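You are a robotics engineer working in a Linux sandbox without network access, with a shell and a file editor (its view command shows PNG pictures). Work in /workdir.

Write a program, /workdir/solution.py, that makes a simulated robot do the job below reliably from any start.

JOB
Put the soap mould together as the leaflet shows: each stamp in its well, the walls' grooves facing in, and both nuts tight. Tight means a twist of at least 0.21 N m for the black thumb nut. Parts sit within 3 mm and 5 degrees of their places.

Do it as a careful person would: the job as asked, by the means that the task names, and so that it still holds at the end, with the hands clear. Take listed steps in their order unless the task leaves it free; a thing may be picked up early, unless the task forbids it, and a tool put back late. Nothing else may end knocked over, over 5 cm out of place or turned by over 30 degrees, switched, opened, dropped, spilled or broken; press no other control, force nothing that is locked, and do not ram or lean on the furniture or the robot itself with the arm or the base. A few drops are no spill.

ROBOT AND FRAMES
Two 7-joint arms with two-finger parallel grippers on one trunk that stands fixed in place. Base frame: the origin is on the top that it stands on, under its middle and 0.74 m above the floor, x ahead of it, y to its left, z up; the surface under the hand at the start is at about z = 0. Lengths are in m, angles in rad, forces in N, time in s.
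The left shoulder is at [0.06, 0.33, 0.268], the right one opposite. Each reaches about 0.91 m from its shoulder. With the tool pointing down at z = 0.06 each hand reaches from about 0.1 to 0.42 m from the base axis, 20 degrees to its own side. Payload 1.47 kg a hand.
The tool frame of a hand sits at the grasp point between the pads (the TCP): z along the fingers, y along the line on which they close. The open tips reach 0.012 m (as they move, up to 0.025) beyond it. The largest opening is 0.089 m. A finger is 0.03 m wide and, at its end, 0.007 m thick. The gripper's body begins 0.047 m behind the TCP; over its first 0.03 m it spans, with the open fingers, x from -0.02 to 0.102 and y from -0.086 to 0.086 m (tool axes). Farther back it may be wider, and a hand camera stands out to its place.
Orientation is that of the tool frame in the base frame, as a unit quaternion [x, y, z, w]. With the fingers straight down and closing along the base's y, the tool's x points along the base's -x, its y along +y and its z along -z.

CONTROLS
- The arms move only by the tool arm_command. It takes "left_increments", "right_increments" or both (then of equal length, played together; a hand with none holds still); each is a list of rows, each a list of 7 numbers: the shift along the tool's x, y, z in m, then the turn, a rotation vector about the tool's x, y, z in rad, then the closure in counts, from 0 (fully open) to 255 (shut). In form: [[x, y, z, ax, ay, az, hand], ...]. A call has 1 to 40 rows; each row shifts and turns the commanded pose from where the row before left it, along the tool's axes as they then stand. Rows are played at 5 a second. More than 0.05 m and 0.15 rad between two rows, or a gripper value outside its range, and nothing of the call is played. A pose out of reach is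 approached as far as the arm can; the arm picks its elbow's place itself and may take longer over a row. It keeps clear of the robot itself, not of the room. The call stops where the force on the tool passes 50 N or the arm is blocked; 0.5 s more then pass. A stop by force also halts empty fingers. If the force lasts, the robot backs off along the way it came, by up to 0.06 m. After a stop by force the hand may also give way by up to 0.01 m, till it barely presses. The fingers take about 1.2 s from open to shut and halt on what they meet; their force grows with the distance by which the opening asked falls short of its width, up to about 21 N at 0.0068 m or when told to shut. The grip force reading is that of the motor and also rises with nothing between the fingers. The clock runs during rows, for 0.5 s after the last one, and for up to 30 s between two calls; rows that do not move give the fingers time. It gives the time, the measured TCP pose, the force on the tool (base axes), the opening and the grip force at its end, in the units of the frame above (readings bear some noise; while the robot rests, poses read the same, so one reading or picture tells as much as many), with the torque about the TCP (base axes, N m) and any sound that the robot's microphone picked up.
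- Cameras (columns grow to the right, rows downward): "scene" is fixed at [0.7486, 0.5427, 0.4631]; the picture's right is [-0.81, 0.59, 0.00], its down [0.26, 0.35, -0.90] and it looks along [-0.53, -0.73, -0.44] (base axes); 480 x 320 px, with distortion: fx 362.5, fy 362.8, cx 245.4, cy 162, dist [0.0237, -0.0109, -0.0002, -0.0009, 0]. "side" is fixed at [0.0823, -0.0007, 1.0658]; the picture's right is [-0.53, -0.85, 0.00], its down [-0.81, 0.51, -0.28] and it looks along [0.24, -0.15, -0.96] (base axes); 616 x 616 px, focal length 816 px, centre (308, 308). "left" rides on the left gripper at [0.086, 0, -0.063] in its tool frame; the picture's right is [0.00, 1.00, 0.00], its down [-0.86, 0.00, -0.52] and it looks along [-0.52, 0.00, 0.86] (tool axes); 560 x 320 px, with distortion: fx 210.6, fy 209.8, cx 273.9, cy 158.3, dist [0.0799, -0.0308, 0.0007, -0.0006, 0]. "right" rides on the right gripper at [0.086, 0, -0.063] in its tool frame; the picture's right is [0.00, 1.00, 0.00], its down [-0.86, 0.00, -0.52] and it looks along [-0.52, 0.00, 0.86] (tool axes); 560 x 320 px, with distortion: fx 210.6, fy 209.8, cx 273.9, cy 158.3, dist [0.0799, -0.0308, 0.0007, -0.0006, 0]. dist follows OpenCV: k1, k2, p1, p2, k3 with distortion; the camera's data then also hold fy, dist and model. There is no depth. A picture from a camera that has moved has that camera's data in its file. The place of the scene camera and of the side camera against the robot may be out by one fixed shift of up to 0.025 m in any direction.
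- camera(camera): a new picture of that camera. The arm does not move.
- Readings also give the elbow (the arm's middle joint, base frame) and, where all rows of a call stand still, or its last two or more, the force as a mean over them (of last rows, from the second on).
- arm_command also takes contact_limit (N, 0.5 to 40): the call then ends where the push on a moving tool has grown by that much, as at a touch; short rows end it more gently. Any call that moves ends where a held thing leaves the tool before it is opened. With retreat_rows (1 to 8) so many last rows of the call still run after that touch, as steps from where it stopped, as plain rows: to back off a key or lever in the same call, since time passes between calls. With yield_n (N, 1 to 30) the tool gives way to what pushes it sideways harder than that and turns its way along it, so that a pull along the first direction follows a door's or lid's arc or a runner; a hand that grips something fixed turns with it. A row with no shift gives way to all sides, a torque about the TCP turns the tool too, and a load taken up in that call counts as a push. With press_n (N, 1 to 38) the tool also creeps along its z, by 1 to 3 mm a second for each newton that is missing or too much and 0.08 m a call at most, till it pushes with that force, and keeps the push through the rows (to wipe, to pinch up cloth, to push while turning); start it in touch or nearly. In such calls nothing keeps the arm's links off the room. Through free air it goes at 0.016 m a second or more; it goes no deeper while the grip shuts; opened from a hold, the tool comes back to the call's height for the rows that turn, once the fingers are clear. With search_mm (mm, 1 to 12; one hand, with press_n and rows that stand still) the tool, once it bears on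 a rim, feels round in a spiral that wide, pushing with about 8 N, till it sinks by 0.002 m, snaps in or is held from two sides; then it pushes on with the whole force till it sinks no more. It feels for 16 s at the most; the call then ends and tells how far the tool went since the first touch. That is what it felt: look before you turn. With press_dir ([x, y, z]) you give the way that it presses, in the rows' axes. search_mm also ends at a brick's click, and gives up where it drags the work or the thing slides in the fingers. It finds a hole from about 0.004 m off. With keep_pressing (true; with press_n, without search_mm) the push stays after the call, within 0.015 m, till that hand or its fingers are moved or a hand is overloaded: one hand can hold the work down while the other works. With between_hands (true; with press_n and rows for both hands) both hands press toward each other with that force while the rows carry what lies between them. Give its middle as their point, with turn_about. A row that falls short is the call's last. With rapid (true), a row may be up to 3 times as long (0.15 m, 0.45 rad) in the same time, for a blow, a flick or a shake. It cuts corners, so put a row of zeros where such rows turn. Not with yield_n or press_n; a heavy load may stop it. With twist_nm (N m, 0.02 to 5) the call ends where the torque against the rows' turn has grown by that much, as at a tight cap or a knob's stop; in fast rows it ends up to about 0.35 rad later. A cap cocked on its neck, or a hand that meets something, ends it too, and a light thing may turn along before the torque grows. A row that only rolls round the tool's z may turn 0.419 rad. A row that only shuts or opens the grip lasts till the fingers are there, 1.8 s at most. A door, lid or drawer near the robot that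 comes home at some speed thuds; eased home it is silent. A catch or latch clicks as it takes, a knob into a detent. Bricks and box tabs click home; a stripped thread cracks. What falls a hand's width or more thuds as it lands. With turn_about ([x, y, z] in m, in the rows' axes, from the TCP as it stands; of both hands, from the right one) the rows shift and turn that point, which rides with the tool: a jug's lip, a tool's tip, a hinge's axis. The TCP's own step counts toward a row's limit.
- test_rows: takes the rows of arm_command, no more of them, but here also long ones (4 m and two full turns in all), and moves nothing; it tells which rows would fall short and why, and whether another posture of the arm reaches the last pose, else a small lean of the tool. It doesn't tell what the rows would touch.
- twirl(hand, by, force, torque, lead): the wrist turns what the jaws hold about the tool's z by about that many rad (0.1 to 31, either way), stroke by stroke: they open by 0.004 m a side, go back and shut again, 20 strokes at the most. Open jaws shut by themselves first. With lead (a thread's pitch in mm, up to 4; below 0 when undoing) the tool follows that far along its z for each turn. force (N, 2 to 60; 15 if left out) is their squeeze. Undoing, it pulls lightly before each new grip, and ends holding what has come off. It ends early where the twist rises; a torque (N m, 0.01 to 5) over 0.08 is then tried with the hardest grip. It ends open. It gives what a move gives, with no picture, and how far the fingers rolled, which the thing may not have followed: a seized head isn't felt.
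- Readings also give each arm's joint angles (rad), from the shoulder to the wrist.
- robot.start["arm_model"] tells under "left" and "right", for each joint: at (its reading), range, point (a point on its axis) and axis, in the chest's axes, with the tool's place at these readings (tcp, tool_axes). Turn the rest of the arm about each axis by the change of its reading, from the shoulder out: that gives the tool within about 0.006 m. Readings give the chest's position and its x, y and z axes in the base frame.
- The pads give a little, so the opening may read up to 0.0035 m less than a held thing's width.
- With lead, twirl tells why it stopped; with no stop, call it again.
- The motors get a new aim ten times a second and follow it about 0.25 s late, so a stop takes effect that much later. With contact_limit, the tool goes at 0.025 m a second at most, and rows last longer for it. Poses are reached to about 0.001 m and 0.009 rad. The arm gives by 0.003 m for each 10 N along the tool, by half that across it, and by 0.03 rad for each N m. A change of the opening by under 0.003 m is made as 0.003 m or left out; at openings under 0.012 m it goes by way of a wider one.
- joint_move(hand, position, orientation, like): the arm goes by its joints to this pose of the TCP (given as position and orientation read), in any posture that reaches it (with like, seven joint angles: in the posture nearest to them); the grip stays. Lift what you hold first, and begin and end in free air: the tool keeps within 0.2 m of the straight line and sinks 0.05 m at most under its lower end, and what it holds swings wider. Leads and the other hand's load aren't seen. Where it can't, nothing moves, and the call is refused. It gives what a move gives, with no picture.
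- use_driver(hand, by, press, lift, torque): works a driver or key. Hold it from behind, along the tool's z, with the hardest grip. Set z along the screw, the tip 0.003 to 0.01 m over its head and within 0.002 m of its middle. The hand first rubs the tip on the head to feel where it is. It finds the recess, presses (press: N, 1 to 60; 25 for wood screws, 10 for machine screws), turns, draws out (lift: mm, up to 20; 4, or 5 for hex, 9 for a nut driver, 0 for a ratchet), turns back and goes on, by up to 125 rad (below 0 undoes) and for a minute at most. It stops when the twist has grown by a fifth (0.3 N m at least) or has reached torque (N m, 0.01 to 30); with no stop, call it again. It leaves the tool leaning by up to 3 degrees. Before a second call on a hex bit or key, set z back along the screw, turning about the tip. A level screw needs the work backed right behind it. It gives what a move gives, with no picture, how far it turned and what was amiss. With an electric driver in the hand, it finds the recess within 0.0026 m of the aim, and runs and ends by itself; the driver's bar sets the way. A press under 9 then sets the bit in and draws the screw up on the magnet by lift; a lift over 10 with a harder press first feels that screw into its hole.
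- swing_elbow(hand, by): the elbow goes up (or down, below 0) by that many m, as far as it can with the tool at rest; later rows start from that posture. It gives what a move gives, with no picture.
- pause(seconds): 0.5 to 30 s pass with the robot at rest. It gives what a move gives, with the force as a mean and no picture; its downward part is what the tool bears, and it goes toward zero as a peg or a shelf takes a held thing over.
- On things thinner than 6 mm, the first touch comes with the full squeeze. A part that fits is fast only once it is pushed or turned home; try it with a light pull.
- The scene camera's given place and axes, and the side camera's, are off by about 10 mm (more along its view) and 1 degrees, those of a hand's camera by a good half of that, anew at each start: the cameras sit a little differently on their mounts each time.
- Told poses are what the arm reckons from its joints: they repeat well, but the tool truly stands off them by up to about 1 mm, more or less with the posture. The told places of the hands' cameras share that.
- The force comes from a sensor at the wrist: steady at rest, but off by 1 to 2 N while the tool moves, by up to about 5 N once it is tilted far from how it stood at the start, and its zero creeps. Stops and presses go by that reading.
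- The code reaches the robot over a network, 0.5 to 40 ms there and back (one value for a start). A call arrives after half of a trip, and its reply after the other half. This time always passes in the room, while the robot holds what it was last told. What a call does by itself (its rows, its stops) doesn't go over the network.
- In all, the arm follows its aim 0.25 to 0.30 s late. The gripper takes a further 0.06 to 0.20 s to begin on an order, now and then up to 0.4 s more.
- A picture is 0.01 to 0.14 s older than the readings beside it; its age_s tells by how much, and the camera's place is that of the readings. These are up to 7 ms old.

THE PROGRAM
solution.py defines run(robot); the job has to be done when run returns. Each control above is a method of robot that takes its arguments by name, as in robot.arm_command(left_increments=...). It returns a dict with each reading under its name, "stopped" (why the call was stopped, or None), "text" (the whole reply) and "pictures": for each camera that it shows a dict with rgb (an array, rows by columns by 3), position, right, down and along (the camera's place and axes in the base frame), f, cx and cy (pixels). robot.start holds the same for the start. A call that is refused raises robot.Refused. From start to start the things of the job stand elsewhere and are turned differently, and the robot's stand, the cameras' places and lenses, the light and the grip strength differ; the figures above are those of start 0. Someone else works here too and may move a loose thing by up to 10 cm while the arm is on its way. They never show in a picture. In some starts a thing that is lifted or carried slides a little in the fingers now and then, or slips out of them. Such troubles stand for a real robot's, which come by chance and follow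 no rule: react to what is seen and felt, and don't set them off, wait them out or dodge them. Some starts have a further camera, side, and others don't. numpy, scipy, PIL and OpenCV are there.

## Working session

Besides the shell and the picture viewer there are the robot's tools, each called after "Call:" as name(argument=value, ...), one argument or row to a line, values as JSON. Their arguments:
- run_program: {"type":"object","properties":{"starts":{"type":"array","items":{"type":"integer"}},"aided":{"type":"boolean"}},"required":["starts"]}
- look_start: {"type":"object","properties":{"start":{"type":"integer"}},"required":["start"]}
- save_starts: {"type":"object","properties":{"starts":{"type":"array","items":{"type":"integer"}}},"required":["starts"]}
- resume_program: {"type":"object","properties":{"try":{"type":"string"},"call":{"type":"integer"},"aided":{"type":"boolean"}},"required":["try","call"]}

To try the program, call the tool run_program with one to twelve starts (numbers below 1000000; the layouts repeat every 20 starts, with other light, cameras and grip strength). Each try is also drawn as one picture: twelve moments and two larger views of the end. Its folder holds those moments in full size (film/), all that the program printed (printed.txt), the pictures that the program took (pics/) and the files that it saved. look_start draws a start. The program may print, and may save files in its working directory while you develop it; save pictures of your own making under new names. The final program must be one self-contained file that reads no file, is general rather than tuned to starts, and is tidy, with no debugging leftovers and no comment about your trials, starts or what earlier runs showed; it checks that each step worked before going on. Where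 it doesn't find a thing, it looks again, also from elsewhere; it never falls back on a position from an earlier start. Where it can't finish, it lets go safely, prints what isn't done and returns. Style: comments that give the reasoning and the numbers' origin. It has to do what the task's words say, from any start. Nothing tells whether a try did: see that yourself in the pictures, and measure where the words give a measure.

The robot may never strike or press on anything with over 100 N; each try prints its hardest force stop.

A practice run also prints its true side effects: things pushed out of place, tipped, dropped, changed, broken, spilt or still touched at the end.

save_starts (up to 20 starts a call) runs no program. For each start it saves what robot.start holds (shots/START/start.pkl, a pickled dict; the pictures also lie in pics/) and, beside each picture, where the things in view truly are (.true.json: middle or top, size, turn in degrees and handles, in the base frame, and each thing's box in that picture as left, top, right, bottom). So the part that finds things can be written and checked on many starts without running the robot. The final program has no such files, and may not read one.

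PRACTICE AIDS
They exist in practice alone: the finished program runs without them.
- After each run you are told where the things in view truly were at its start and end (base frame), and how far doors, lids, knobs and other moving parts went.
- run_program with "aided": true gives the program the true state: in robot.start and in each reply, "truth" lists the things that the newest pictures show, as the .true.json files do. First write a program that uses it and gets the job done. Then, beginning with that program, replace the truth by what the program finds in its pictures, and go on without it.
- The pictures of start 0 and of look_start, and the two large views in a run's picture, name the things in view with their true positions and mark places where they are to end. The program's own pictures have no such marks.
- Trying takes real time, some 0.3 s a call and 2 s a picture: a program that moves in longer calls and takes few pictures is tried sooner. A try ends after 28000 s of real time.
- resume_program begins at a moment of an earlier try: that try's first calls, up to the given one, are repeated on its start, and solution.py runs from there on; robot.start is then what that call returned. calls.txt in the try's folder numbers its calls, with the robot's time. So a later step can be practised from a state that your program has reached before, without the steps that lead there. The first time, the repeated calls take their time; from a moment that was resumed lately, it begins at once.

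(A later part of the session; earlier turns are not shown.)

View /workdir/v/a.png

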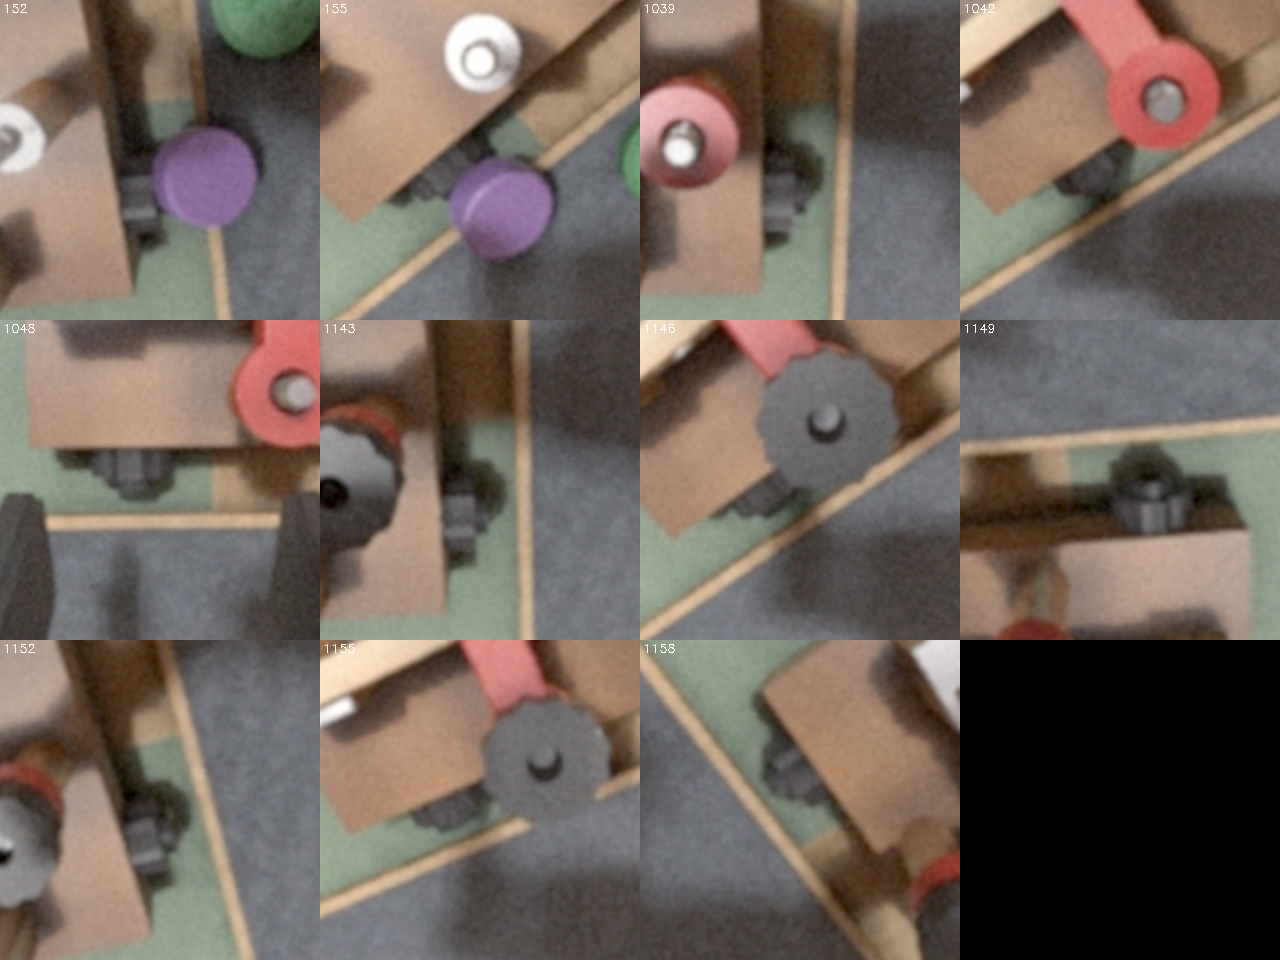

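```bash
cd /workdir; cat src/30_find.py
```

```text
# --------------------------------------------------------------------------------------
# Finding things
# --------------------------------------------------------------------------------------

TABLE = np.array([[0.05, 0.62], [-0.72, 0.66]])     # the ranges of x and y that the hands reach
SURE, PLAUSIBLE, DOUBTFUL = 0.6, 0.45, 0.3      # for the share of a thing's edges that are seen
PLAIN = 0.016                           # a motif's lines are over 3 % darker even if blurred, grain about 1 %
LEVEL = [8 * MM, 8 * MM, 0.3 * MM, 0.1 * DEG, 0.1 * DEG, 3 * DEG]   # spread of what stands on the table


def levelled(pose, height):
    return shift(*pose[:2, 3], height) @ turn(EZ, yaw_of(pose))


def squared(pose):
    """The nearest pose that has one of its axes upright."""
    up = pose[2, :3]
    axis = np.sign(up) * (np.arange(3) == abs(up).argmax())
    return pose @ turn(unit(np.cross(axis, up)), np.arccos(min(axis @ up, 1)))


def around(point, kinds):
    """The area in which a part that was at a point may be now; things get moved by up to 0.1 m."""
    reach = 0.14 + max(kind.length for kind in kinds) / 2
    return np.clip(np.add.outer(point[:2], [-reach, reach]), *TABLE.T[:, :, None])


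def find_base(views, others=()):
    """The best fit of the base in any one view, since a camera not yet calibrated misjudges distances."""
    points, tangents, weights = BASE.outline(np.eye(4))
    starts = []
    for view in views:
        plan = Plan([view], shift(z=BASE_TOP), TABLE, 4 * MM)
        score, yaws = plan.match((points, tangents, np.ones_like(weights)), np.arange(0, 180, 3) * DEG)
        starts += [(score, view, pose) for score, pose in plan.peaks(score, yaws, 0.1, 2)]
    fits = [fit([view], BASE, pose, [8 * MM] * 3 + [1 * DEG] * 3, (5, 4, 3, 2, 1.5), others)
            for _, view, pose in sorted(starts, key=lambda start: -start[0])[:10]]
    return max(fits, key=lambda found: found.support * min(found.count, 200), default=None)


def calibrate(hand, views, base):
    """Fits a hand's camera mount to the base, from the middle view outwards; gives the base's fit."""
    middle = len(views) // 2
    for some in (views[middle:middle + 1], views[middle - 1:middle + 2], views, views):
        found = fit(some, BASE, levelled(base, BASE_TOP), LEVEL, (12, 9, 6, 4, 3, 2) if len(some) < len(views)
                    else (6, 4, 3, 2, 1.5, 1.5), mount_of=hand)
        base = found.pose
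    return found


def find_leaflet(views):
    """The leaflet's pose, or None. It leans back by 30 degrees somewhere ahead of the base."""
    starts = []
    for foot in np.arange(0.38, 0.62, 0.008):
        plan = Plan(views, shift(foot) @ LEAFLET_SLOPE, [(-0.02, 0.32), (-0.55, 0.45)], 4 * MM)
        starts += plan.peaks(*plan.match(LEAFLET.outline(np.eye(4)), np.arange(-8, 9, 2) * DEG), 0.15, 1)
    fits = [fit(views, LEAFLET, pose, [10 * MM] * 3 + [2 * DEG] * 3)
            for _, pose in sorted(starts, key=lambda start: -start[0])[:3]]
    best = max(fits, key=lambda found: found.support, default=None)
    return best.pose if best and best.support > 0.3 else None


def find_fixture(views, shape, height):
    """The boxes of something that stands on the table with its outline at a height, if it is to be seen."""
    plan = Plan(views, shift(z=height), TABLE, 3 * MM)
    starts = plan.peaks(*plan.match(shape.outline(np.eye(4)), np.arange(0, 180, 2) * DEG), 0.15, 3)
    fits = [fit(nearest_views(views, pose[:3, 3]), shape, pose @ turn(EZ, half), LEVEL)
            for _, pose in starts for half in (0, np.pi)]
    best = max(fits, key=lambda found: found.support, default=None)
    dev("fixture", [round(s[0], 2) for s in starts], [round(f.support, 2) for f in fits], best and best.pose)  # dev
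    return moved(shape.boxes, best.pose) if best and best.support > PLAUSIBLE else []


class Thing:
    """A part where it was seen; 'quality' tells how well its edges and its colour were there."""

    def __init__(self, kind, pose, quality=1.0, count=0.0):
        self.kind, self.pose, self.quality, self.count = kind, pose, quality, count
        self.failures = 0

    @property
    def place(self):
        return self.pose[:3, 3]

    @property
    def tilt(self):
        return np.arccos(min(abs(self.pose[2, 2]), 1))

    @property
    def underside(self):
        return self.place[2] - self.kind.below_middle(self.pose)

    def boxes(self):
        return moved(self.kind.shape.boxes, self.pose)


def nearest_views(views, point, most=6):
    """The closest views that show a point, all of one hand, as the arms disagree by a little."""
    views = sorted((view for view in views if view.shows(view.project(point[None]), 10)[0]
                    and (point - view.pose[:3, 3]) @ view.pose[:3, 2] > 0),
                   key=lambda view: np.linalg.norm(view.pose[:3, 3] - point))
    by_hand = [[view for view in views if view.hand is hand][:most] for hand in {view.hand for view in views}]
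    return max(by_hand, default=[],
               key=lambda some: sum(np.linalg.norm(view.pose[:3, 3] - point) ** -2 for view in some))


def colour_share(views, kind, pose, others=()):
    # The points lie under the top of a part that stands, and in the middle of one that lies on its side.
    points = apply(pose, kind.core * [1, 1, pose[2, 2] ** 2])
    points = points[points[:, 2] >= np.median(points[:, 2]) - 2 * MM]
    hits = []
    for view in views:
        pixels = view.project(points)
        keep = view.shows(pixels)
        for box in others:
            keep &= ~box.hides(points, view.pose[:3, 3])
        hits += list(kind.coloured(view.sample(pixels[None]))[0, keep])
    return np.mean(hits) if hits else 0.0


def relief(views, stamp):
    """How deep the fine dark lines on a stamp's upper face are in the best view, as a share of its brightness."""
    x, y = np.meshgrid(*[np.arange(-14, 14.1, 0.5) * MM] * 2)
    pose = disc_pose(stamp, EZ)
    grid, inner = np.float32(apply(pose, np.stack([x, y, 0 * x + 6.5 * MM], -1))), np.hypot(x, y) < 10 * MM
    depths = []
    for view in views:
        image, seen = view.from_above(grid)
        if seen.all() and unit(view.pose[:3, 3] - stamp.place) @ pose[:3, 2] > 0.5:
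            # Petals are outlined by lines under 6 mm wide; the edges of shadows leave no trace in this.
            lines = cv2.morphologyEx(cv2.GaussianBlur(np.log(image.mean(-1) + 5), (0, 0), 1.8), cv2.MORPH_BLACKHAT,
                                     cv2.getStructuringElement(cv2.MORPH_ELLIPSE, (13, 13)))
            depths.append(np.percentile(lines[inner], 96))
    dev("  relief", np.array(depths) * 100)  # dev
    return max(depths, default=np.inf)


def examine(views, kind, start, spread, others=(), reaches=(5, 3.5, 2.5, 2, 1.5), motions=()):
    """Fits a part near a start pose, either way round."""
    others = [box for box in others
              if np.linalg.norm(box.pose[:3, 3] - start[:3, 3]) < np.linalg.norm(box.half) + kind.length / 2 + 0.08]
    fits = [fit(views, kind.shape, start @ twin, spread, reaches, others, motions=motions) for twin in kind.twins]
    # Grooves and slots that are there count for a way round, missing ones against it. But a part
    # is upside down only if it has fallen.
    best = max(fits, key=lambda found: found.support + 0.04 * found.pose[2, 2] if kind.round else
               (found.support - PLAUSIBLE) * found.count / (fits[0].count + 1) + 0.0125 * found.pose[2, 2])
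    colour = min(1, colour_share(views, kind, best.pose, others) / 0.6)
    return Thing(kind, best.pose, best.support * colour, best.count)


def least_quality(kind):
    """What a close look has to show for a part to be believed. Wooden edges are all over the table."""
    return SURE if kind in (LONG_WALL, SHORT_WALL) else PLAUSIBLE


def rests(kind):
    """The ways a part may lie, the likelier first: its attitudes and the heights of its top.

    It lies on the table or on the felt of the tray or rack, 8 mm higher; the bar also on its
    supports. Discs that are tilted or on edge are tried from wherever their colour shows.
    """
    floors = np.array([16, 8, 0] if kind is BAR else [8, 0]) * MM
    attitudes = [np.eye(4)] + ([turn(EX, np.pi / 2)] if kind.height > kind.width else [])
    return [(attitude, floors + 2 * kind.below_middle(attitude)) for attitude in attitudes]


def mean_at(volume, offsets):
    """For each cell, the mean of the cells at these offsets from it."""
    total = np.zeros_like(volume)
    for offset in offsets:
        here, there = (tuple(slice(max(way * cells, 0), count + min(way * cells, 0))
                             for cells, count in zip(offset, volume.shape)) for way in (-1, 1))
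        total[here] += volume[there]
    return total / len(offsets)


class Search:
    """Looks for parts in an area of the table, in the given views. A thorough search allows for
    parts that have fallen, and may lie at any slant on the mould or on each other."""

    def __init__(self, views, area=TABLE, thorough=False):
        self.views, self.area, self.thorough, self.plans = views, area, thorough, {}

    def plan(self, height):
        level = round(height / (2 * MM))
        if level not in self.plans:
            self.plans[level] = Plan(self.views, shift(z=level * 2 * MM), self.area, 1.5 * MM)
        return self.plans[level]

    def colours(self, kind, plan, radius):
        return cv2.GaussianBlur(plan.mean(kind.coloured), (0, 0), radius / plan.pitch)

    def outlines(self, kind, attitude, tops):
        down = shift(z=-kind.below_middle(attitude)) @ attitude
        yaws = [0] if kind.round else np.arange(0, np.pi, 6 * MM / kind.length)
        starts = []
        for top in tops:
            plan = self.plan(top)
            score, yaw = plan.match(kind.shape.outline(down), yaws)
            colour = np.minimum(1, 2 * self.colours(kind, plan, 6 * MM if kind.round else 1.5 * MM))
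            starts += [(score, shift(z=top - pose[2, 3]) @ pose @ down)
                       for score, pose in plan.peaks(score * colour, yaw, 0.2, 8)]
        return [pose for _, pose in sorted(starts, key=lambda start: -start[0])]

    def blobs(self, kind):
        """Places where a disc's colour stands out, the clearest first. Felt has the nut's colour but is less dark."""
        peaks = []
        for height in (0.016, 0.044, 0.06, 0.086) if self.thorough else (0.016,):
            plan = self.plan(height)
            score = self.colours(kind, plan, 6 * MM)
            if kind is NUT:
                bright = plan.mean(lambda image: np.log(image.max(-1) + 10))
                inner, outer = (cv2.GaussianBlur(bright, (0, 0), radius / plan.pitch) for radius in (6 * MM, 18 * MM))
                score = score * (outer - inner) * (plan.count > 1)
            else:
                score = score - self.colours(kind, plan, 18 * MM)
            peaks += plan.peaks(score, 0 * score, 0.08, 8)
        return [pose for _, pose in sorted(peaks, key=lambda peak: -peak[0])]

    def tumbled(self, kind, place, others):
        """The best fit of a disc at any tilt."""
        views = nearest_views(self.views, place, 4)
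        starts = [shift(*place) @ turn(EZ, yaw * DEG) @ turn(EX, tilt * DEG) @ twin for twin in kind.twins
                  for tilt, turns in ((0, 1), (25, 8), (55, 8), (90, 4)) for yaw in 45 * np.arange(turns)]
        spread = [6 * MM] * 3 + [15 * DEG] * 3
        fits = sorted((fit(views, kind.shape, start, spread, (5, 3.5, 2.5)) for start in starts),
                      key=lambda found: -found.support)
        return max((examine(nearest_views(self.views, place), kind, found.pose, spread, others, (3, 2, 1.5))
                    for found in fits[:3]), key=lambda thing: thing.quality)

    def strewn(self, kind, others):
        """Poses at any slant in which a long part would explain edges in the views: three long ones,
        which unlike the table's grain do not go on beyond it, and one across each end."""
        cell = np.array([4, 3, 3]) * MM
        plans = [Plan(self.views, shift(z=z), self.area, cell[1], 0.3) for z in np.arange(0, 0.115, cell[0])]
        stack = np.array([plan.edges * np.minimum(1, 2 * cv2.dilate(plan.mean(kind.coloured), None)) for plan in plans], np.complex64)
        places = np.array([plan.grid for plan in plans])
        for box in others:
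            stack[box.grown(2 * MM).holds(places)] = 0

        def cells(points):
            return np.int32((points[..., [2, 0, 1]] / cell).round())

        def along(edges, way):
            return -(edges * np.complex64(np.exp(-2j * np.arctan2(way[1], way[0])))).real

        inner = np.linspace(-0.42, 0.42, 13) * kind.length
        beyond = np.outer([-1, 1], kind.length / 2 + np.array([0.01, 0.02, 0.03])).ravel()
        section = np.array([(0, a, b) for a in (-0.5, 0.5) for b in (-0.5, 0.5)]) * kind.size
        starts = []
        for yaw, slope in itertools.product(np.arange(0, np.pi, 9 * MM / kind.length), np.arange(-36, 37, 4) * DEG):
            heading = turn(EZ, yaw) @ turn(EY, slope)
            axis = heading[:3, 0]
            lengthwise = along(stack, axis)
            lines = mean_at(lengthwise, cells(np.outer(inner, axis)))
            if lines.max() < 0.25:      # most directions have no long edge at all
                continue
            lines -= 0.7 * np.maximum(0, mean_at(lengthwise, cells(np.outer(beyond, axis))))
            for roll in np.arange(0, 180, 15) * DEG:
                attitude = heading @ turn(EX, roll)
                *sides, top = sorted(apply(attitude, section), key=lambda corner: corner[2])[1:]
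                score = mean_at(lines, cells(np.array(sides + [top])))
                likely = np.argwhere(score >= 0.75 * score.max())
                across = max(sides - top, key=lambda way: np.hypot(*way[:2]))
                ends = np.array([top + t * across + end * kind.length * axis for t in (0.25, 0.5, 0.75) for end in (-0.5, 0.5)])
                ends = (likely[:, None] + cells(ends)).clip(0, np.array(stack.shape) - 1)
                weight = np.hypot(*across[:2]) / 0.065
                score = (score[tuple(likely.T)] + weight * along(stack[tuple(ends.T)], across).mean(0)) / (1 + weight)
                starts.append((score.max(), shift(*places[tuple(likely[score.argmax()])]) @ attitude))
        kept = []
        for _, pose in sorted(starts, key=lambda start: -start[0]):
            if len(kept) < 30 and all(distance(pose, other, 0.04) > 0.014 for other in kept):
                kept.append(pose)
        return kept

    def slanted(self, kind, starts, others):
        """The best fits of a long part from rough poses. Its parallel edges let a fit catch on the
        wrong ones, so the better fits are nudged in every way until they get no better."""
        spread = [8 * MM, 4 * MM, 4 * MM, 10 * DEG, 3 * DEG, 3 * DEG]
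        nudges = [step(size * way) for way in np.diag([7 * MM, 4 * MM, 4 * MM, 15 * DEG, 3 * DEG, 3 * DEG])
                  for size in (-2, -1, 1, 2)]

        def tried(starts):
            return sorted((examine(nearest_views(self.views, start[:3, 3], 4), kind, start, spread, others, (5, 3.5, 2.5, 1.5))
                           for start in starts), key=lambda thing: -thing.quality)

        for thing in tried(starts)[:5]:
            for _ in range(4):
                better = tried(thing.pose @ nudge for nudge in nudges)[0]
                if better.quality < thing.quality + 0.02:
                    break
                thing = better
            yield thing

    def find(self, kind, count, others):
        """Up to 'count' parts of a kind that lie clear of the boxes in 'others', the best first."""
        found = []

        def free(thing):
            if not self.thorough:
                return clearance(thing.boxes(), others) > -3 * MM and -6 * MM < thing.underside < 0.03
            # The boxes have no grooves, slots or corners for a fallen part to get into, so some overlap is allowed.
            inside = np.any([box.holds(apply(thing.pose, kind.core)) for box in others], 0)
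            return inside.mean() < 0.3 and -6 * MM < thing.underside < 0.1

        def best(least):
            kept = []
            for thing in sorted(found, key=lambda thing: -thing.quality):
                if thing.quality > least and all(clearance(thing.boxes(), other.boxes()) > -3 * MM for other in kept):
                    kept.append(thing)
            return kept[:count]

        for attitude, tops in rests(kind):
            if len(best(SURE)) < count:
                tilt = 15 * DEG if kind.round else 4 * DEG
                starts = [start for start in self.outlines(kind, attitude, tops) if free(Thing(kind, start))]
                found += filter(free, (examine(nearest_views(self.views, start[:3, 3]), kind, start,
                                               [4 * MM] * 3 + [tilt] * 3, others) for start in starts[:2 * count + 4]))
        if kind.round and (self.thorough or len(best(SURE)) < count):
            sure = [box for thing in best(SURE) for box in thing.boxes()]
            places = [pose[:3, 3] for pose in self.blobs(kind) if clearance([Box(pose, [MM] * 3)], others + sure) > 0]
            found += filter(free, (self.tumbled(kind, place, others) for place in places[:count + 2 + 6 * self.thorough]))
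        elif self.thorough:
            found += filter(free, self.slanted(kind, self.strewn(kind, others), others))
        self.found = found  # dev
        return best(DOUBTFUL)


def disc_pose(disc, towards=None):
    """A disc's pose with its x level, and turned over if its z points away from 'towards'."""
    normal = disc.pose[:3, 2] * (1 if towards is None or disc.pose[:3, 2] @ towards >= 0 else -1)
    yaw = np.arctan2(normal[0], -normal[1]) if abs(normal[2]) < np.cos(0.5 * DEG) else 0
    return shift(*disc.place) @ turn(EZ, yaw) @ turn(EX, np.arccos(np.clip(normal[2], -1, 1)))
```

```bash
cd /workdir; sed -n 253,330p runs/024_start172/dev.txt | cut -c1-200
```

```text
715 INJECT 0.0041 -0.14
717 MISHAP the cross divider slipped out of the fingers <387.2 312.2 145.4|r-0.2 p0.0 y-90.2>
730 found cross divider 1 <387.4 283.6 28.3|r-0.0 p-0.2 y89.9> 0.71
736   measure cross divider <387.5 283.5 28.3|r-0.0 p-0.0 y89.9> 0.71 -> <387.5 283.5 28.3|r-0.0 p-0.0 y89.9> 0.71
736 direct cross divider left <27.0 0.0 27.0|r180.0 p-0.0 y0.0> 0.0220 0.35 [0.22 -0.09 0.00 2.73 -0.00 0.50 -1.35] 1.03
741   last look [0.3 0.3 -0.4]m 0.78 59.58
741   measure cross divider <387.5 283.5 28.3|r0.1 p0.0 y90.0> 0.68 -> <387.5 283.5 29.0|r-0.0 p0.0 y90.0> 0.67
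743   last look [0.4 -0.5 -0.9]m 0.79 71.46
743   measure cross divider <387.5 283.5 28.3|r0.1 p0.0 y90.0> 0.68 -> <387.6 283.5 29.0|r0.0 p0.0 y90.0> 0.66
746   shut 0.0041 [0.18 0.09 0.39] [0.0 20.0 0.0]m
747 MISHAP the cross divider slipped out of the fingers <387.3 283.8 59.4|r0.2 p-0.0 y-90.0>
761 found cross divider 1 <389.4 281.9 27.9|r9.7 p-0.1 y89.3> 0.74
767   measure cross divider <389.4 281.9 27.9|r9.9 p0.0 y89.3> 0.74 -> <389.4 281.9 27.9|r9.9 p0.0 y89.3> 0.74
767 direct cross divider left <27.0 0.0 27.0|r180.0 p-0.0 y0.0> 0.0220 0.66 [0.21 0.03 0.00 2.55 0.05 0.73 -1.42] 1.03
772   last look [0.3 0.4 -0.4]m 0.78 59.21
772   measure cross divider <389.4 282.0 27.9|r9.9 p0.2 y89.3> 0.73 -> <389.4 282.0 27.9|r9.9 p0.2 y89.3> 0.73
774   last look [0.6 0.3 -0.4]m 0.82 71.04
774   measure cross divider <389.5 282.0 27.9|r10.1 p0.2 y89.4> 0.72 -> <389.5 282.0 27.9|r10.1 p0.2 y89.4> 0.72
777   shut 0.0041 [0.09 0.20 0.29] [10.0 -10.0 0.0]m
780 MISHAP the cross divider slipped out of the fingers <395.7 227.6 148.1|r-8.4 p0.1 y-75.7>
793 found cross divider 1 <457.7 253.4 6.7|r-87.5 p-5.3 y154.4> 0.75
800   measure cross divider <457.5 253.4 6.6|r-87.3 p-5.3 y154.3> 0.77 -> <457.5 253.4 6.6|r-87.3 p-5.3 y154.3> 0.77
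800 handover cross divider left <45.5 -23.0 -0.0|r90.0 p-0.0 y180.0> <-27.0 0.0 27.0|r180.0 p-0.0 y180.0> <360.0 0.0 230.0|r-45.0 p0.0 y180.0>
806   last look [-0.1 -0.3 -0.1]m 0.88 79.20
806   measure cross divider <457.5 253.3 6.5|r-87.3 p-5.1 y154.3> 0.77 -> <457.5 253.3 6.5|r-87.3 p-5.1 y154.3> 0.77
808   last look [0.0 -0.3 0.0]m 0.81 82.28
808   measure cross divider <457.4 253.2 6.6|r-86.9 p-4.8 y154.3> 0.76 -> <457.4 253.2 6.6|r-86.9 p-4.8 y154.3> 0.76
811   shut 0.0000 [-0.22 1.57 4.35] [-40.0 0.0 0.0]m
813 MISHAP the fingers did not get the cross divider 
821   refresh cross divider <457.3 252.5 6.8|r-87.6 p-3.1 y152.1> 0.47 167.31
821   measure cross divider <455.3 248.7 6.9|r-86.9 p-3.5 y152.4> 0.85 -> <455.3 248.7 6.9|r-86.9 p-3.5 y152.4> 0.85
821 handover cross divider left <-27.0 23.0 -0.0|r-90.0 p0.0 y-180.0> <27.0 0.0 27.0|r180.0 p-0.0 y0.0> <360.0 0.0 230.0|r45.0 p0.0 y-0.0>
827   last look [0.9 -0.8 -0.1]m 0.72 97.18
827   measure cross divider <455.7 248.4 7.5|r-88.2 p-4.3 y152.4> 0.77 -> <455.7 248.4 7.5|r-88.2 p-4.3 y152.4> 0.77
829   last look [0.4 -0.5 -0.3]m 0.75 110.15
829   measure cross divider <455.8 248.3 7.7|r-88.0 p-4.2 y152.3> 0.73 -> <455.8 248.3 7.7|r-88.0 p-4.2 y152.3> 0.73
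832   shut 0.0155 [0.13 0.93 4.12] [-0.05 0.09 0.00]
834 MISHAP the fingers did not get the cross divider 
849 found cross divider 1 <453.9 244.2 8.0|r-87.6 p-3.9 y151.4> 0.73
861   measure cross divider <453.9 244.3 7.9|r-87.4 p-3.7 y151.4> 0.72 -> <453.9 244.3 7.9|r-87.4 p-3.7 y151.4> 0.72
861 handover cross divider left <45.5 -23.0 0.0|r-90.0 p-0.0 y0.0> <-27.0 0.0 27.0|r180.0 p-0.0 y180.0> <360.0 0.0 230.0|r-45.0 p0.0 y180.0>
868   last look [0.5 -0.7 -0.8]m 0.77 91.39
868   measure cross divider <453.9 244.2 7.9|r-87.8 p-4.0 y151.4> 0.72 -> <453.9 244.2 7.9|r-87.8 p-4.0 y151.4> 0.72
870   last look [0.6 -0.8 -0.6]m 0.77 105.58
870   measure cross divider <454.0 244.1 8.0|r-87.9 p-4.2 y151.4> 0.71 -> <454.0 244.1 8.0|r-87.9 p-4.2 y151.4> 0.71
873   shut 0.0000 [0.01 0.92 2.82] [0.00 0.08 -0.01]
875 MISHAP the fingers did not get the cross divider 
886   refresh cross divider <454.0 241.6 6.8|r-88.6 p-3.5 y151.5> 0.37 167.45
886 found cross divider 1 <400.1 263.3 10.4|r91.8 p-2.1 y152.0> 0.48
892   refresh cross divider <400.2 262.5 11.5|r92.8 p-3.3 y152.8> 0.39 170.03
892 found cross divider 1 <430.8 246.7 9.3|r92.4 p-3.7 y152.6> 0.49
898   refresh cross divider <431.4 246.9 9.7|r-86.8 p-3.9 y152.4> 0.51 181.72
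898   measure cross divider <451.4 236.4 7.6|r-87.0 p-3.4 y152.6> 0.76 -> <451.4 236.4 7.6|r-87.0 p-3.4 y152.6> 0.76
898 handover cross divider left <-27.0 23.0 -0.0|r-90.0 p0.0 y-180.0> <27.0 0.0 27.0|r180.0 p-0.0 y0.0> <360.0 0.0 230.0|r45.0 p0.0 y-0.0>
904   last look [0.9 -0.8 -0.6]m 0.72 97.06
904   measure cross divider <451.8 236.1 8.0|r-88.2 p-4.3 y152.5> 0.71 -> <451.8 236.1 8.0|r-88.2 p-4.3 y152.5> 0.71
906   last look [0.4 -0.4 -0.3]m 0.75 110.45
906   measure cross divider <451.9 236.1 8.1|r-88.0 p-4.0 y152.6> 0.70 -> <451.9 236.1 8.1|r-88.0 p-4.0 y152.6> 0.70
909   shut 0.0000 [0.06 0.35 3.50] [-0.05 0.06 -0.01]
911 MISHAP the fingers did not get the cross divider 
921   measure cross divider <451.6 236.8 7.5|r-86.9 p-3.4 y152.7> 0.74 -> <451.6 236.8 7.5|r-86.9 p-3.4 y152.7> 0.74
921 handover cross divider left <-14.0 23.0 -0.0|r-90.0 p0.0 y-180.0> <27.0 0.0 27.0|r180.0 p-0.0 y0.0> <360.0 0.0 230.0|r45.0 p0.0 y-0.0>
929   last look [0.7 -0.8 -0.2]m 0.71 100.95
929   measure cross divider <452.0 236.5 7.9|r-88.1 p-4.0 y152.7> 0.73 -> <452.0 236.5 7.9|r-88.1 p-4.0 y152.7> 0.73
931   last look [0.4 -0.6 -0.3]m 0.73 112.83
931   measure cross divider <452.1 236.3 8.0|r-88.3 p-4.2 y152.7> 0.70 -> <452.1 236.3 8.0|r-88.3 p-4.2 y152.7> 0.70
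934   shut 0.0400 [0.38 -0.16 0.77] [-0.02 0.07 -0.01]
941   offered <-0.4 0.4 -0.4|r-0.5 p0.2 y1.1> 0.87 54.99
943   offered <-0.5 0.4 -0.5|r-0.6 p0.2 y1.2> 0.85 118.37
945   shut 0.0041 [0.46 -0.08 -0.19] [-0.02 0.02 0.08]
951   in hand [0.80 -0.03 -0.01] [0.77 1.18 0.01] [0.82 -2.00 -0.78]
951   base <0.1 -0.0 -0.0|r-0.0 p0.0 y0.0> 0.73 358.93 0.73
953   in hand [0.77 -0.01 -0.01] [0.76 1.05 0.01] [0.79 -1.88 -1.12]
955   feed [-0.2 0.3 -1.0]m [-0.35 -0.04 0.07] [-10.0 40.0 10.0]m True
966   check cross divider <-0.2 0.2 0.3|r-0.6 p0.5 y-0.5> 0.84 196.20
972   measure clamp bar <299.5 -398.6 21.7|r-0.9 p0.0 y-0.1> 0.77 -> <299.5 -398.6 21.6|r-0.0 p0.0 y-0.1> 0.77
972 direct clamp bar right <0.0 -0.0 -20.1|r-0.0 p-0.0 y0.0> 0.0320 0.62 [-0.28 -0.34 0.00 3.02 -0.00 0.46 -0.28] 1.01
977   last look [0.4 -0.2 0.1]m 0.85 141.54
```

```bash
cd /workdir; for s in 166 171 176 174 173; do echo == $s; awk '/INJECT 0.004/{f=1} f' runs/024_start$s/dev.txt | grep -E "INJECT|MISHAP|handover|direct (long|cross) div|spare|shut|felt|stopped short|measure (long|cross) div" | awk '/measure/{m=$0;next} /shut/{print m} {print}' | cut -c1-190 | awk '/clamp bar/{exit} {print}' ; done
```

```text
== 166
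== 171
729 INJECT 0.0040 1
732 MISHAP the cross divider slipped out of the fingers <242.8 -112.3 145.1|r0.1 p0.1 y-90.6>
752 direct cross divider right <22.7 0.0 26.6|r180.0 p-10.0 y0.0> 0.0220 0.63 [0.98 -0.20 0.00 2.67 -0.11 0.82 -0.50] 1.26
759   measure cross divider <242.2 -112.6 74.6|r0.6 p19.3 y89.4> 0.77 -> <242.2 -112.6 74.6|r0.6 p19.3 y89.4> 0.77
762   shut 0.0040 [-0.06 -0.43 0.50] [0.10 -0.03 0.01]
791 direct cross divider left <27.0 0.0 27.0|r180.0 p-0.0 y0.0> 0.0220 0.29 [0.50 0.02 0.00 2.60 -0.00 0.53 -1.07] 1.00
798   measure cross divider <388.1 178.4 28.2|r0.4 p0.5 y90.1> 0.76 -> <388.3 178.3 28.5|r0.0 p0.0 y90.1> 0.75
801   shut 0.0040 [0.42 0.26 -0.22] [-40.0 40.0 -10.0]m
803 INJECT 0.0040 0.65
806 MISHAP the cross divider slipped out of the fingers <334.4 -10.2 145.2|r-0.1 p0.1 y-90.8>
827 handover cross divider right <45.5 23.0 -0.0|r-90.0 p0.0 y-180.0> <-27.0 0.0 27.0|r180.0 p-0.0 y180.0> <360.0 0.0 230.0|r45.0 p0.0 y180.0>
838   felt [0.0 0.3 -1.8]m [0.00 -0.60 0.60]
835   measure cross divider <355.1 43.9 0.3|r-90.3 p0.6 y83.0> 0.82 -> <355.1 43.9 0.3|r-90.3 p0.6 y83.0> 0.82
840   shut 0.0000 [-0.58 -1.01 4.37] [0.14 0.05 0.01]
842 MISHAP the fingers did not get the cross divider 
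850 handover cross divider right <45.5 23.0 -0.0|r-90.0 p0.0 y-180.0> <-27.0 0.0 27.0|r180.0 p-0.0 y180.0> <360.0 0.0 230.0|r45.0 p0.0 y180.0>
861   felt [-0.0 0.2 -3.3]m [0.10 -0.80 0.80]
858   measure cross divider <373.5 44.0 0.3|r-89.9 p0.7 y87.4> 0.80 -> <373.3 44.7 1.9|r-90.0 p-0.0 y87.7> 0.76
863   shut 0.0400 [0.24 -0.71 0.49] [0.13 0.04 0.01]
858   measure cross divider <373.5 44.0 0.3|r-89.9 p0.7 y87.4> 0.80 -> <373.3 44.7 1.9|r-90.0 p-0.0 y87.7> 0.76
874   shut 0.0040 [0.32 -0.10 -0.41] [-0.02 -0.02 -0.08]
858   measure cross divider <373.5 44.0 0.3|r-89.9 p0.7 y87.4> 0.80 -> <373.3 44.7 1.9|r-90.0 p-0.0 y87.7> 0.76
913   shut 0.0141 [0.14 -0.90 0.48] [0.14 0.07 0.00]
858   measure cross divider <373.5 44.0 0.3|r-89.9 p0.7 y87.4> 0.80 -> <373.3 44.7 1.9|r-90.0 p-0.0 y87.7> 0.76
952   shut 0.0299 [-0.21 -0.82 0.50] [0.14 -0.02 -0.04]
858   measure cross divider <373.5 44.0 0.3|r-89.9 p0.7 y87.4> 0.80 -> <373.3 44.7 1.9|r-90.0 p-0.0 y87.7> 0.76
1042   shut 0.0299 [0.13 -0.42 0.87] [0.12 -0.04 -0.03]
== 176
== 174
== 173
```

```bash
cd /workdir; cat src/15_shapes.py
```

```text
# --------------------------------------------------------------------------------------
# Shapes
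# --------------------------------------------------------------------------------------

class Box:
    def __init__(self, pose, half):
        self.pose, self.half = pose, np.asarray(half, float)

    @staticmethod
    def between(x, y, z):
        """A box from its ranges in mm."""
        ends = np.array([x, y, z], float) * MM
        return Box(shift(*ends.mean(1)), abs(ends[:, 1] - ends[:, 0]) / 2)

    def moved(self, pose):
        return Box(pose @ self.pose, self.half)

    def grown(self, margin):
        return Box(self.pose, self.half + margin)

    @property
    def top(self):
        return self.pose[2, 3] + abs(self.pose[2, :3]) @ self.half

    def corners(self):
        return apply(self.pose, (np.array(list(np.ndindex(2, 2, 2))) * 2 - 1) * self.half)

    def holds(self, points):
        return (abs(apply(inv(self.pose), points)) < self.half).all(-1)

    def hides(self, points, eye):
        to_box = inv(self.pose)
        start = apply(to_box, points)
        ray = apply(to_box, eye) - start + 1e-9
        first, second = (-self.half - start) / ray, (self.half - start) / ray
        enter, leave = np.minimum(first, second).max(1), np.maximum(first, second).min(1)
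        return (leave > np.maximum(enter, 0)) & (enter < 1)


def clearance(boxes, others):
    """The least gap between two sets of boxes along their separating axes; below 0 they overlap."""
    if not len(boxes) or not len(others):
        return np.inf
    poses, halves = (np.array([getattr(box, name) for box in (*boxes, *others)]) for name in ("pose", "half"))
    first, second = np.indices((len(boxes), len(others))).reshape(2, -1) + [[0], [len(boxes)]]
    apart = poses[second, :3, 3] - poses[first, :3, 3]
    radii = np.linalg.norm(halves, axis=1)
    rough = np.linalg.norm(apart, axis=1) - radii[first] - radii[second]
    near = rough < 0.03
    if not near.any():
        return rough.min()
    first, second, apart = first[near], second[near], apart[near]
    a, b = poses[first, :3, :3].swapaxes(1, 2), poses[second, :3, :3].swapaxes(1, 2)
    axes = unit(np.concatenate([a, b, np.cross(a[:, :, None], b[:, None] + 1e-6).reshape(-1, 9, 3) + 1e-9], 1))
    extent = sum((abs(axes @ own.swapaxes(1, 2)) * halves[index, None]).sum(2) for own, index in ((a, first), (b, second)))
    return (abs(np.einsum("nij,nj->ni", axes, apart)) - extent).max(1).min()


class Shape:
    """Edges to look for in pictures, and boxes that stand for the solid."""

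    def __init__(self, spacing):
        self.spacing, self.rows, self.boxes, self.screens = spacing * MM, np.zeros((0, 13)), [], []

    def add(self, points, tangents, first, second, weight):
        """Edge points (mm) with the normals of the two faces that meet there."""
        columns = np.broadcast_arrays(np.asarray(points) * MM, unit(np.asarray(tangents, float)), first, second)
        self.rows = np.r_[self.rows, np.c_[np.hstack(columns), np.full(len(points), weight)]]

    def line(self, a, b, first=EZ, second=EZ, weight=1.0):
        a, b = np.array(a, float), np.array(b, float)
        count = max(1, int(np.linalg.norm(b - a) * MM / self.spacing))
        self.add(a + (b - a) * ((np.arange(count) + 0.5) / count)[:, None], b - a, first, second, weight)

    def polygon(self, corners, z, weight=1.0):
        for a, b in zip(corners, corners[1:] + corners[:1]):
            self.line([*a, z], [*b, z], weight=weight)

    def rectangle(self, x, y, z, length, width):
        self.polygon([(x + a * length / 2, y + b * width / 2) for a, b in ((-1, -1), (1, -1), (1, 1), (-1, 1))], z)

    def circle(self, centre, radius, face=EZ, outer=False, weight=1.0, arc=(0, 360)):
        count = int(radius * MM * (arc[1] - arc[0]) * DEG / self.spacing)
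        angles = (arc[0] + (arc[1] - arc[0]) * (np.arange(count) + 0.5) / count) * DEG
        out = np.c_[np.cos(angles), np.sin(angles), np.zeros(count)]
        self.add(np.array(centre) + radius * out, np.cross(EZ, out), face, out if outer else face, weight)

    def visible_edges(self, eye):
        points, tangents, first, second, weights = np.split(self.rows, [3, 6, 9, 12], axis=1)
        sight = unit(eye - points)
        keep = np.maximum((sight * first).sum(1), (sight * second).sum(1)) > 0.05
        for box in self.screens:
            keep[keep] = ~box.hides(points[keep] + 1.5 * MM * sight[keep], eye)
        return points[keep], tangents[keep], weights[keep, 0]

    def outline(self, pose):
        """The edges that a pose puts into the x-y plane."""
        points, tangents = apply(pose, self.rows[:, :3]), self.rows[:, 3:6] @ pose[:3, :3].T
        keep = (abs(points[:, 2]) < 0.1 * MM) & (abs(tangents[:, 2]) < 0.1)
        return points[keep], tangents[keep], self.rows[keep, 12]


# All sizes are in mm, measured in close-up pictures. The base's frame lies in the middle of its
# top face, with x along it.
BASE_TOP, FELT, BIN_TOP = 33 * MM, 8 * MM, 70 * MM
WELL_X, WELL_Y, WELL_DEPTH = 62, 27, 5
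POST_TOP, STUD_X, COLLAR_TOP, STUD_TOP = 38, 132, 40.5, 60


def base_shape():
    shape = Shape(3)
    shape.rectangle(0, 0, 0, 296, 152)
    for a in (-1, 1):
        for x in (-WELL_X, 0, WELL_X):
            # A well's rim blurs into the edge of its floor, so it counts for little.
            shape.circle([x, a * WELL_Y, 0], 19, weight=0.3)
        shape.circle([a * STUD_X, 0, COLLAR_TOP], 9, weight=1.5)
        shape.screens += [Box.between([a * 123, a * 141], [-9, 9], [0, COLLAR_TOP - 1]),
                          Box.between([a * 128, a * 136], [-4, 4], [0, STUD_TOP])]
        for b in (-1, 1):
            peg = [(83.1, 44.1), (90.1, 44.1), (90.1, 51.1), (83.1, 51.1)]
            angle = [(90.6, 51.6), (101.6, 51.6), (101.6, 41.2), (105.6, 41.2),
                     (105.6, 66.6), (80.2, 66.6), (80.2, 62.6), (90.6, 62.6)]
            for corners in (peg, angle):
                shape.polygon([(a * x, b * y) for x, y in corners], POST_TOP)
            shape.screens.append(Box.between([a * 79.5, a * 106], [b * 40.5, b * 67], [0, POST_TOP - 0.5]))
    # The slab comes twice: up to the wells' floors, and up to its top.
    shape.boxes = shape.screens + [Box.between([-148, 148], [-76, 76], [-BASE_TOP / MM, top]) for top in (-WELL_DEPTH, 0)]
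    return shape


def leaflet_shape():
    """An A3 sheet with x up its slope, and the stand behind it."""
    shape = Shape(6)
    shape.rectangle(0, 0, 0, 296, 418)
    shape.boxes = [Box.between([-150, 150], [-212, 212], [-150, 0])]
    return shape


def board_shape(length, width, pegs, peg_size, peg_top):
    """The rack or the tray, about the middle of its felt, with the pegs that parts stand between or lie on."""
    shape = Shape(3)
    shape.rectangle(0, 0, 0, length, width)
    shape.boxes = [Box.between([-length / 2 - 4, length / 2 + 4], [-width / 2 - 4, width / 2 + 4], [-FELT / MM, 0])]
    for x, y in pegs:
        shape.rectangle(x, y, peg_top, *peg_size)
        shape.boxes.append(Box(shift(x * MM, y * MM), np.r_[np.divide(peg_size, 2), peg_top] * MM))
    return shape


def bin_shape():
    """The bin of cloths, about the middle of its rim. Their folds pass for stamps and nuts."""
    shape = Shape(3)
    shape.rectangle(0, 0, 0, 198, 138)
    shape.rectangle(0, 0, 0, 190, 130)
    shape.boxes = [Box.between([-101, 101], [-71, 71], [-BIN_TOP / MM, 5])]
    return shape


BASE, LEAFLET, BIN = base_shape(), leaflet_shape(), bin_shape()
RACK_ROWS = ((98, 6, 105), (98, 6, 29), (46, 9, 99), (46, 9, 29), (-6, 6, 71), (-58, 9, 67), (-110, 9, 67))
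RACK = board_shape(260, 250, [(x + a * half, b * y) for x, half, y in RACK_ROWS for a in (-1, 1) for b in (-1, 1)], (6, 12), 12)
TRAY = board_shape(290, 180, [(-70, -64), (70, -64)], (10, 40), 8)
LEAFLET_SLOPE = turn(EY, -60 * DEG)


def tip_reach(opening):
    """How far the tips reach beyond the TCP; they swing back as the jaws open (felt on the table)."""
    return np.interp(opening, [0.010, 0.037, 0.054, 0.072, 0.089], [0.025, 0.0242, 0.022, 0.018, 0.012])


@cache
def finger_boxes(opening):
    half, tip = max(opening, 0) / 2 / MM, tip_reach(opening) / MM
    boxes = []
    for side in (-1, 1):
        boxes += [Box.between([-15.5, 15.5], [side * half, side * (half + 7)], [tip - 16, tip]),
                  Box.between([-8, 8], [side * half, side * (half + 14)], [tip - 45, tip - 7.5]),     # a rib on its back
                  Box.between([-15.5, 15.5], [side * half, side * (half + 12)], [tip - 45, tip - 16]),
                  Box.between([-15.5, 15.5], [side * half, side * (half + 20)], [tip - 62, tip - 45]),
                  Box.between([-15.5, 15.5], [side * (half + 5), side * (half + 42)], [tip - 85, tip - 58])]
    return boxes


CAMERA_BOX = Box.between([15, 103], [-15, 15], [-80, -47])
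BODY_BOXES = [Box.between([-38, 38], [-50, 50], [-150, -60]), Box.between([-45, 45], [-45, 45], [-290, -150])]


def gripper_boxes(opening):
    """The fingers, the camera on its arm, the gripper's body and the wrist, in the tool's frame."""
    return finger_boxes(opening) + [CAMERA_BOX] + BODY_BOXES


def moved(boxes, pose):
    return [box.moved(pose) for box in boxes]


def lowest(boxes):
    return min(2 * box.pose[2, 3] - box.top for box in boxes)
```

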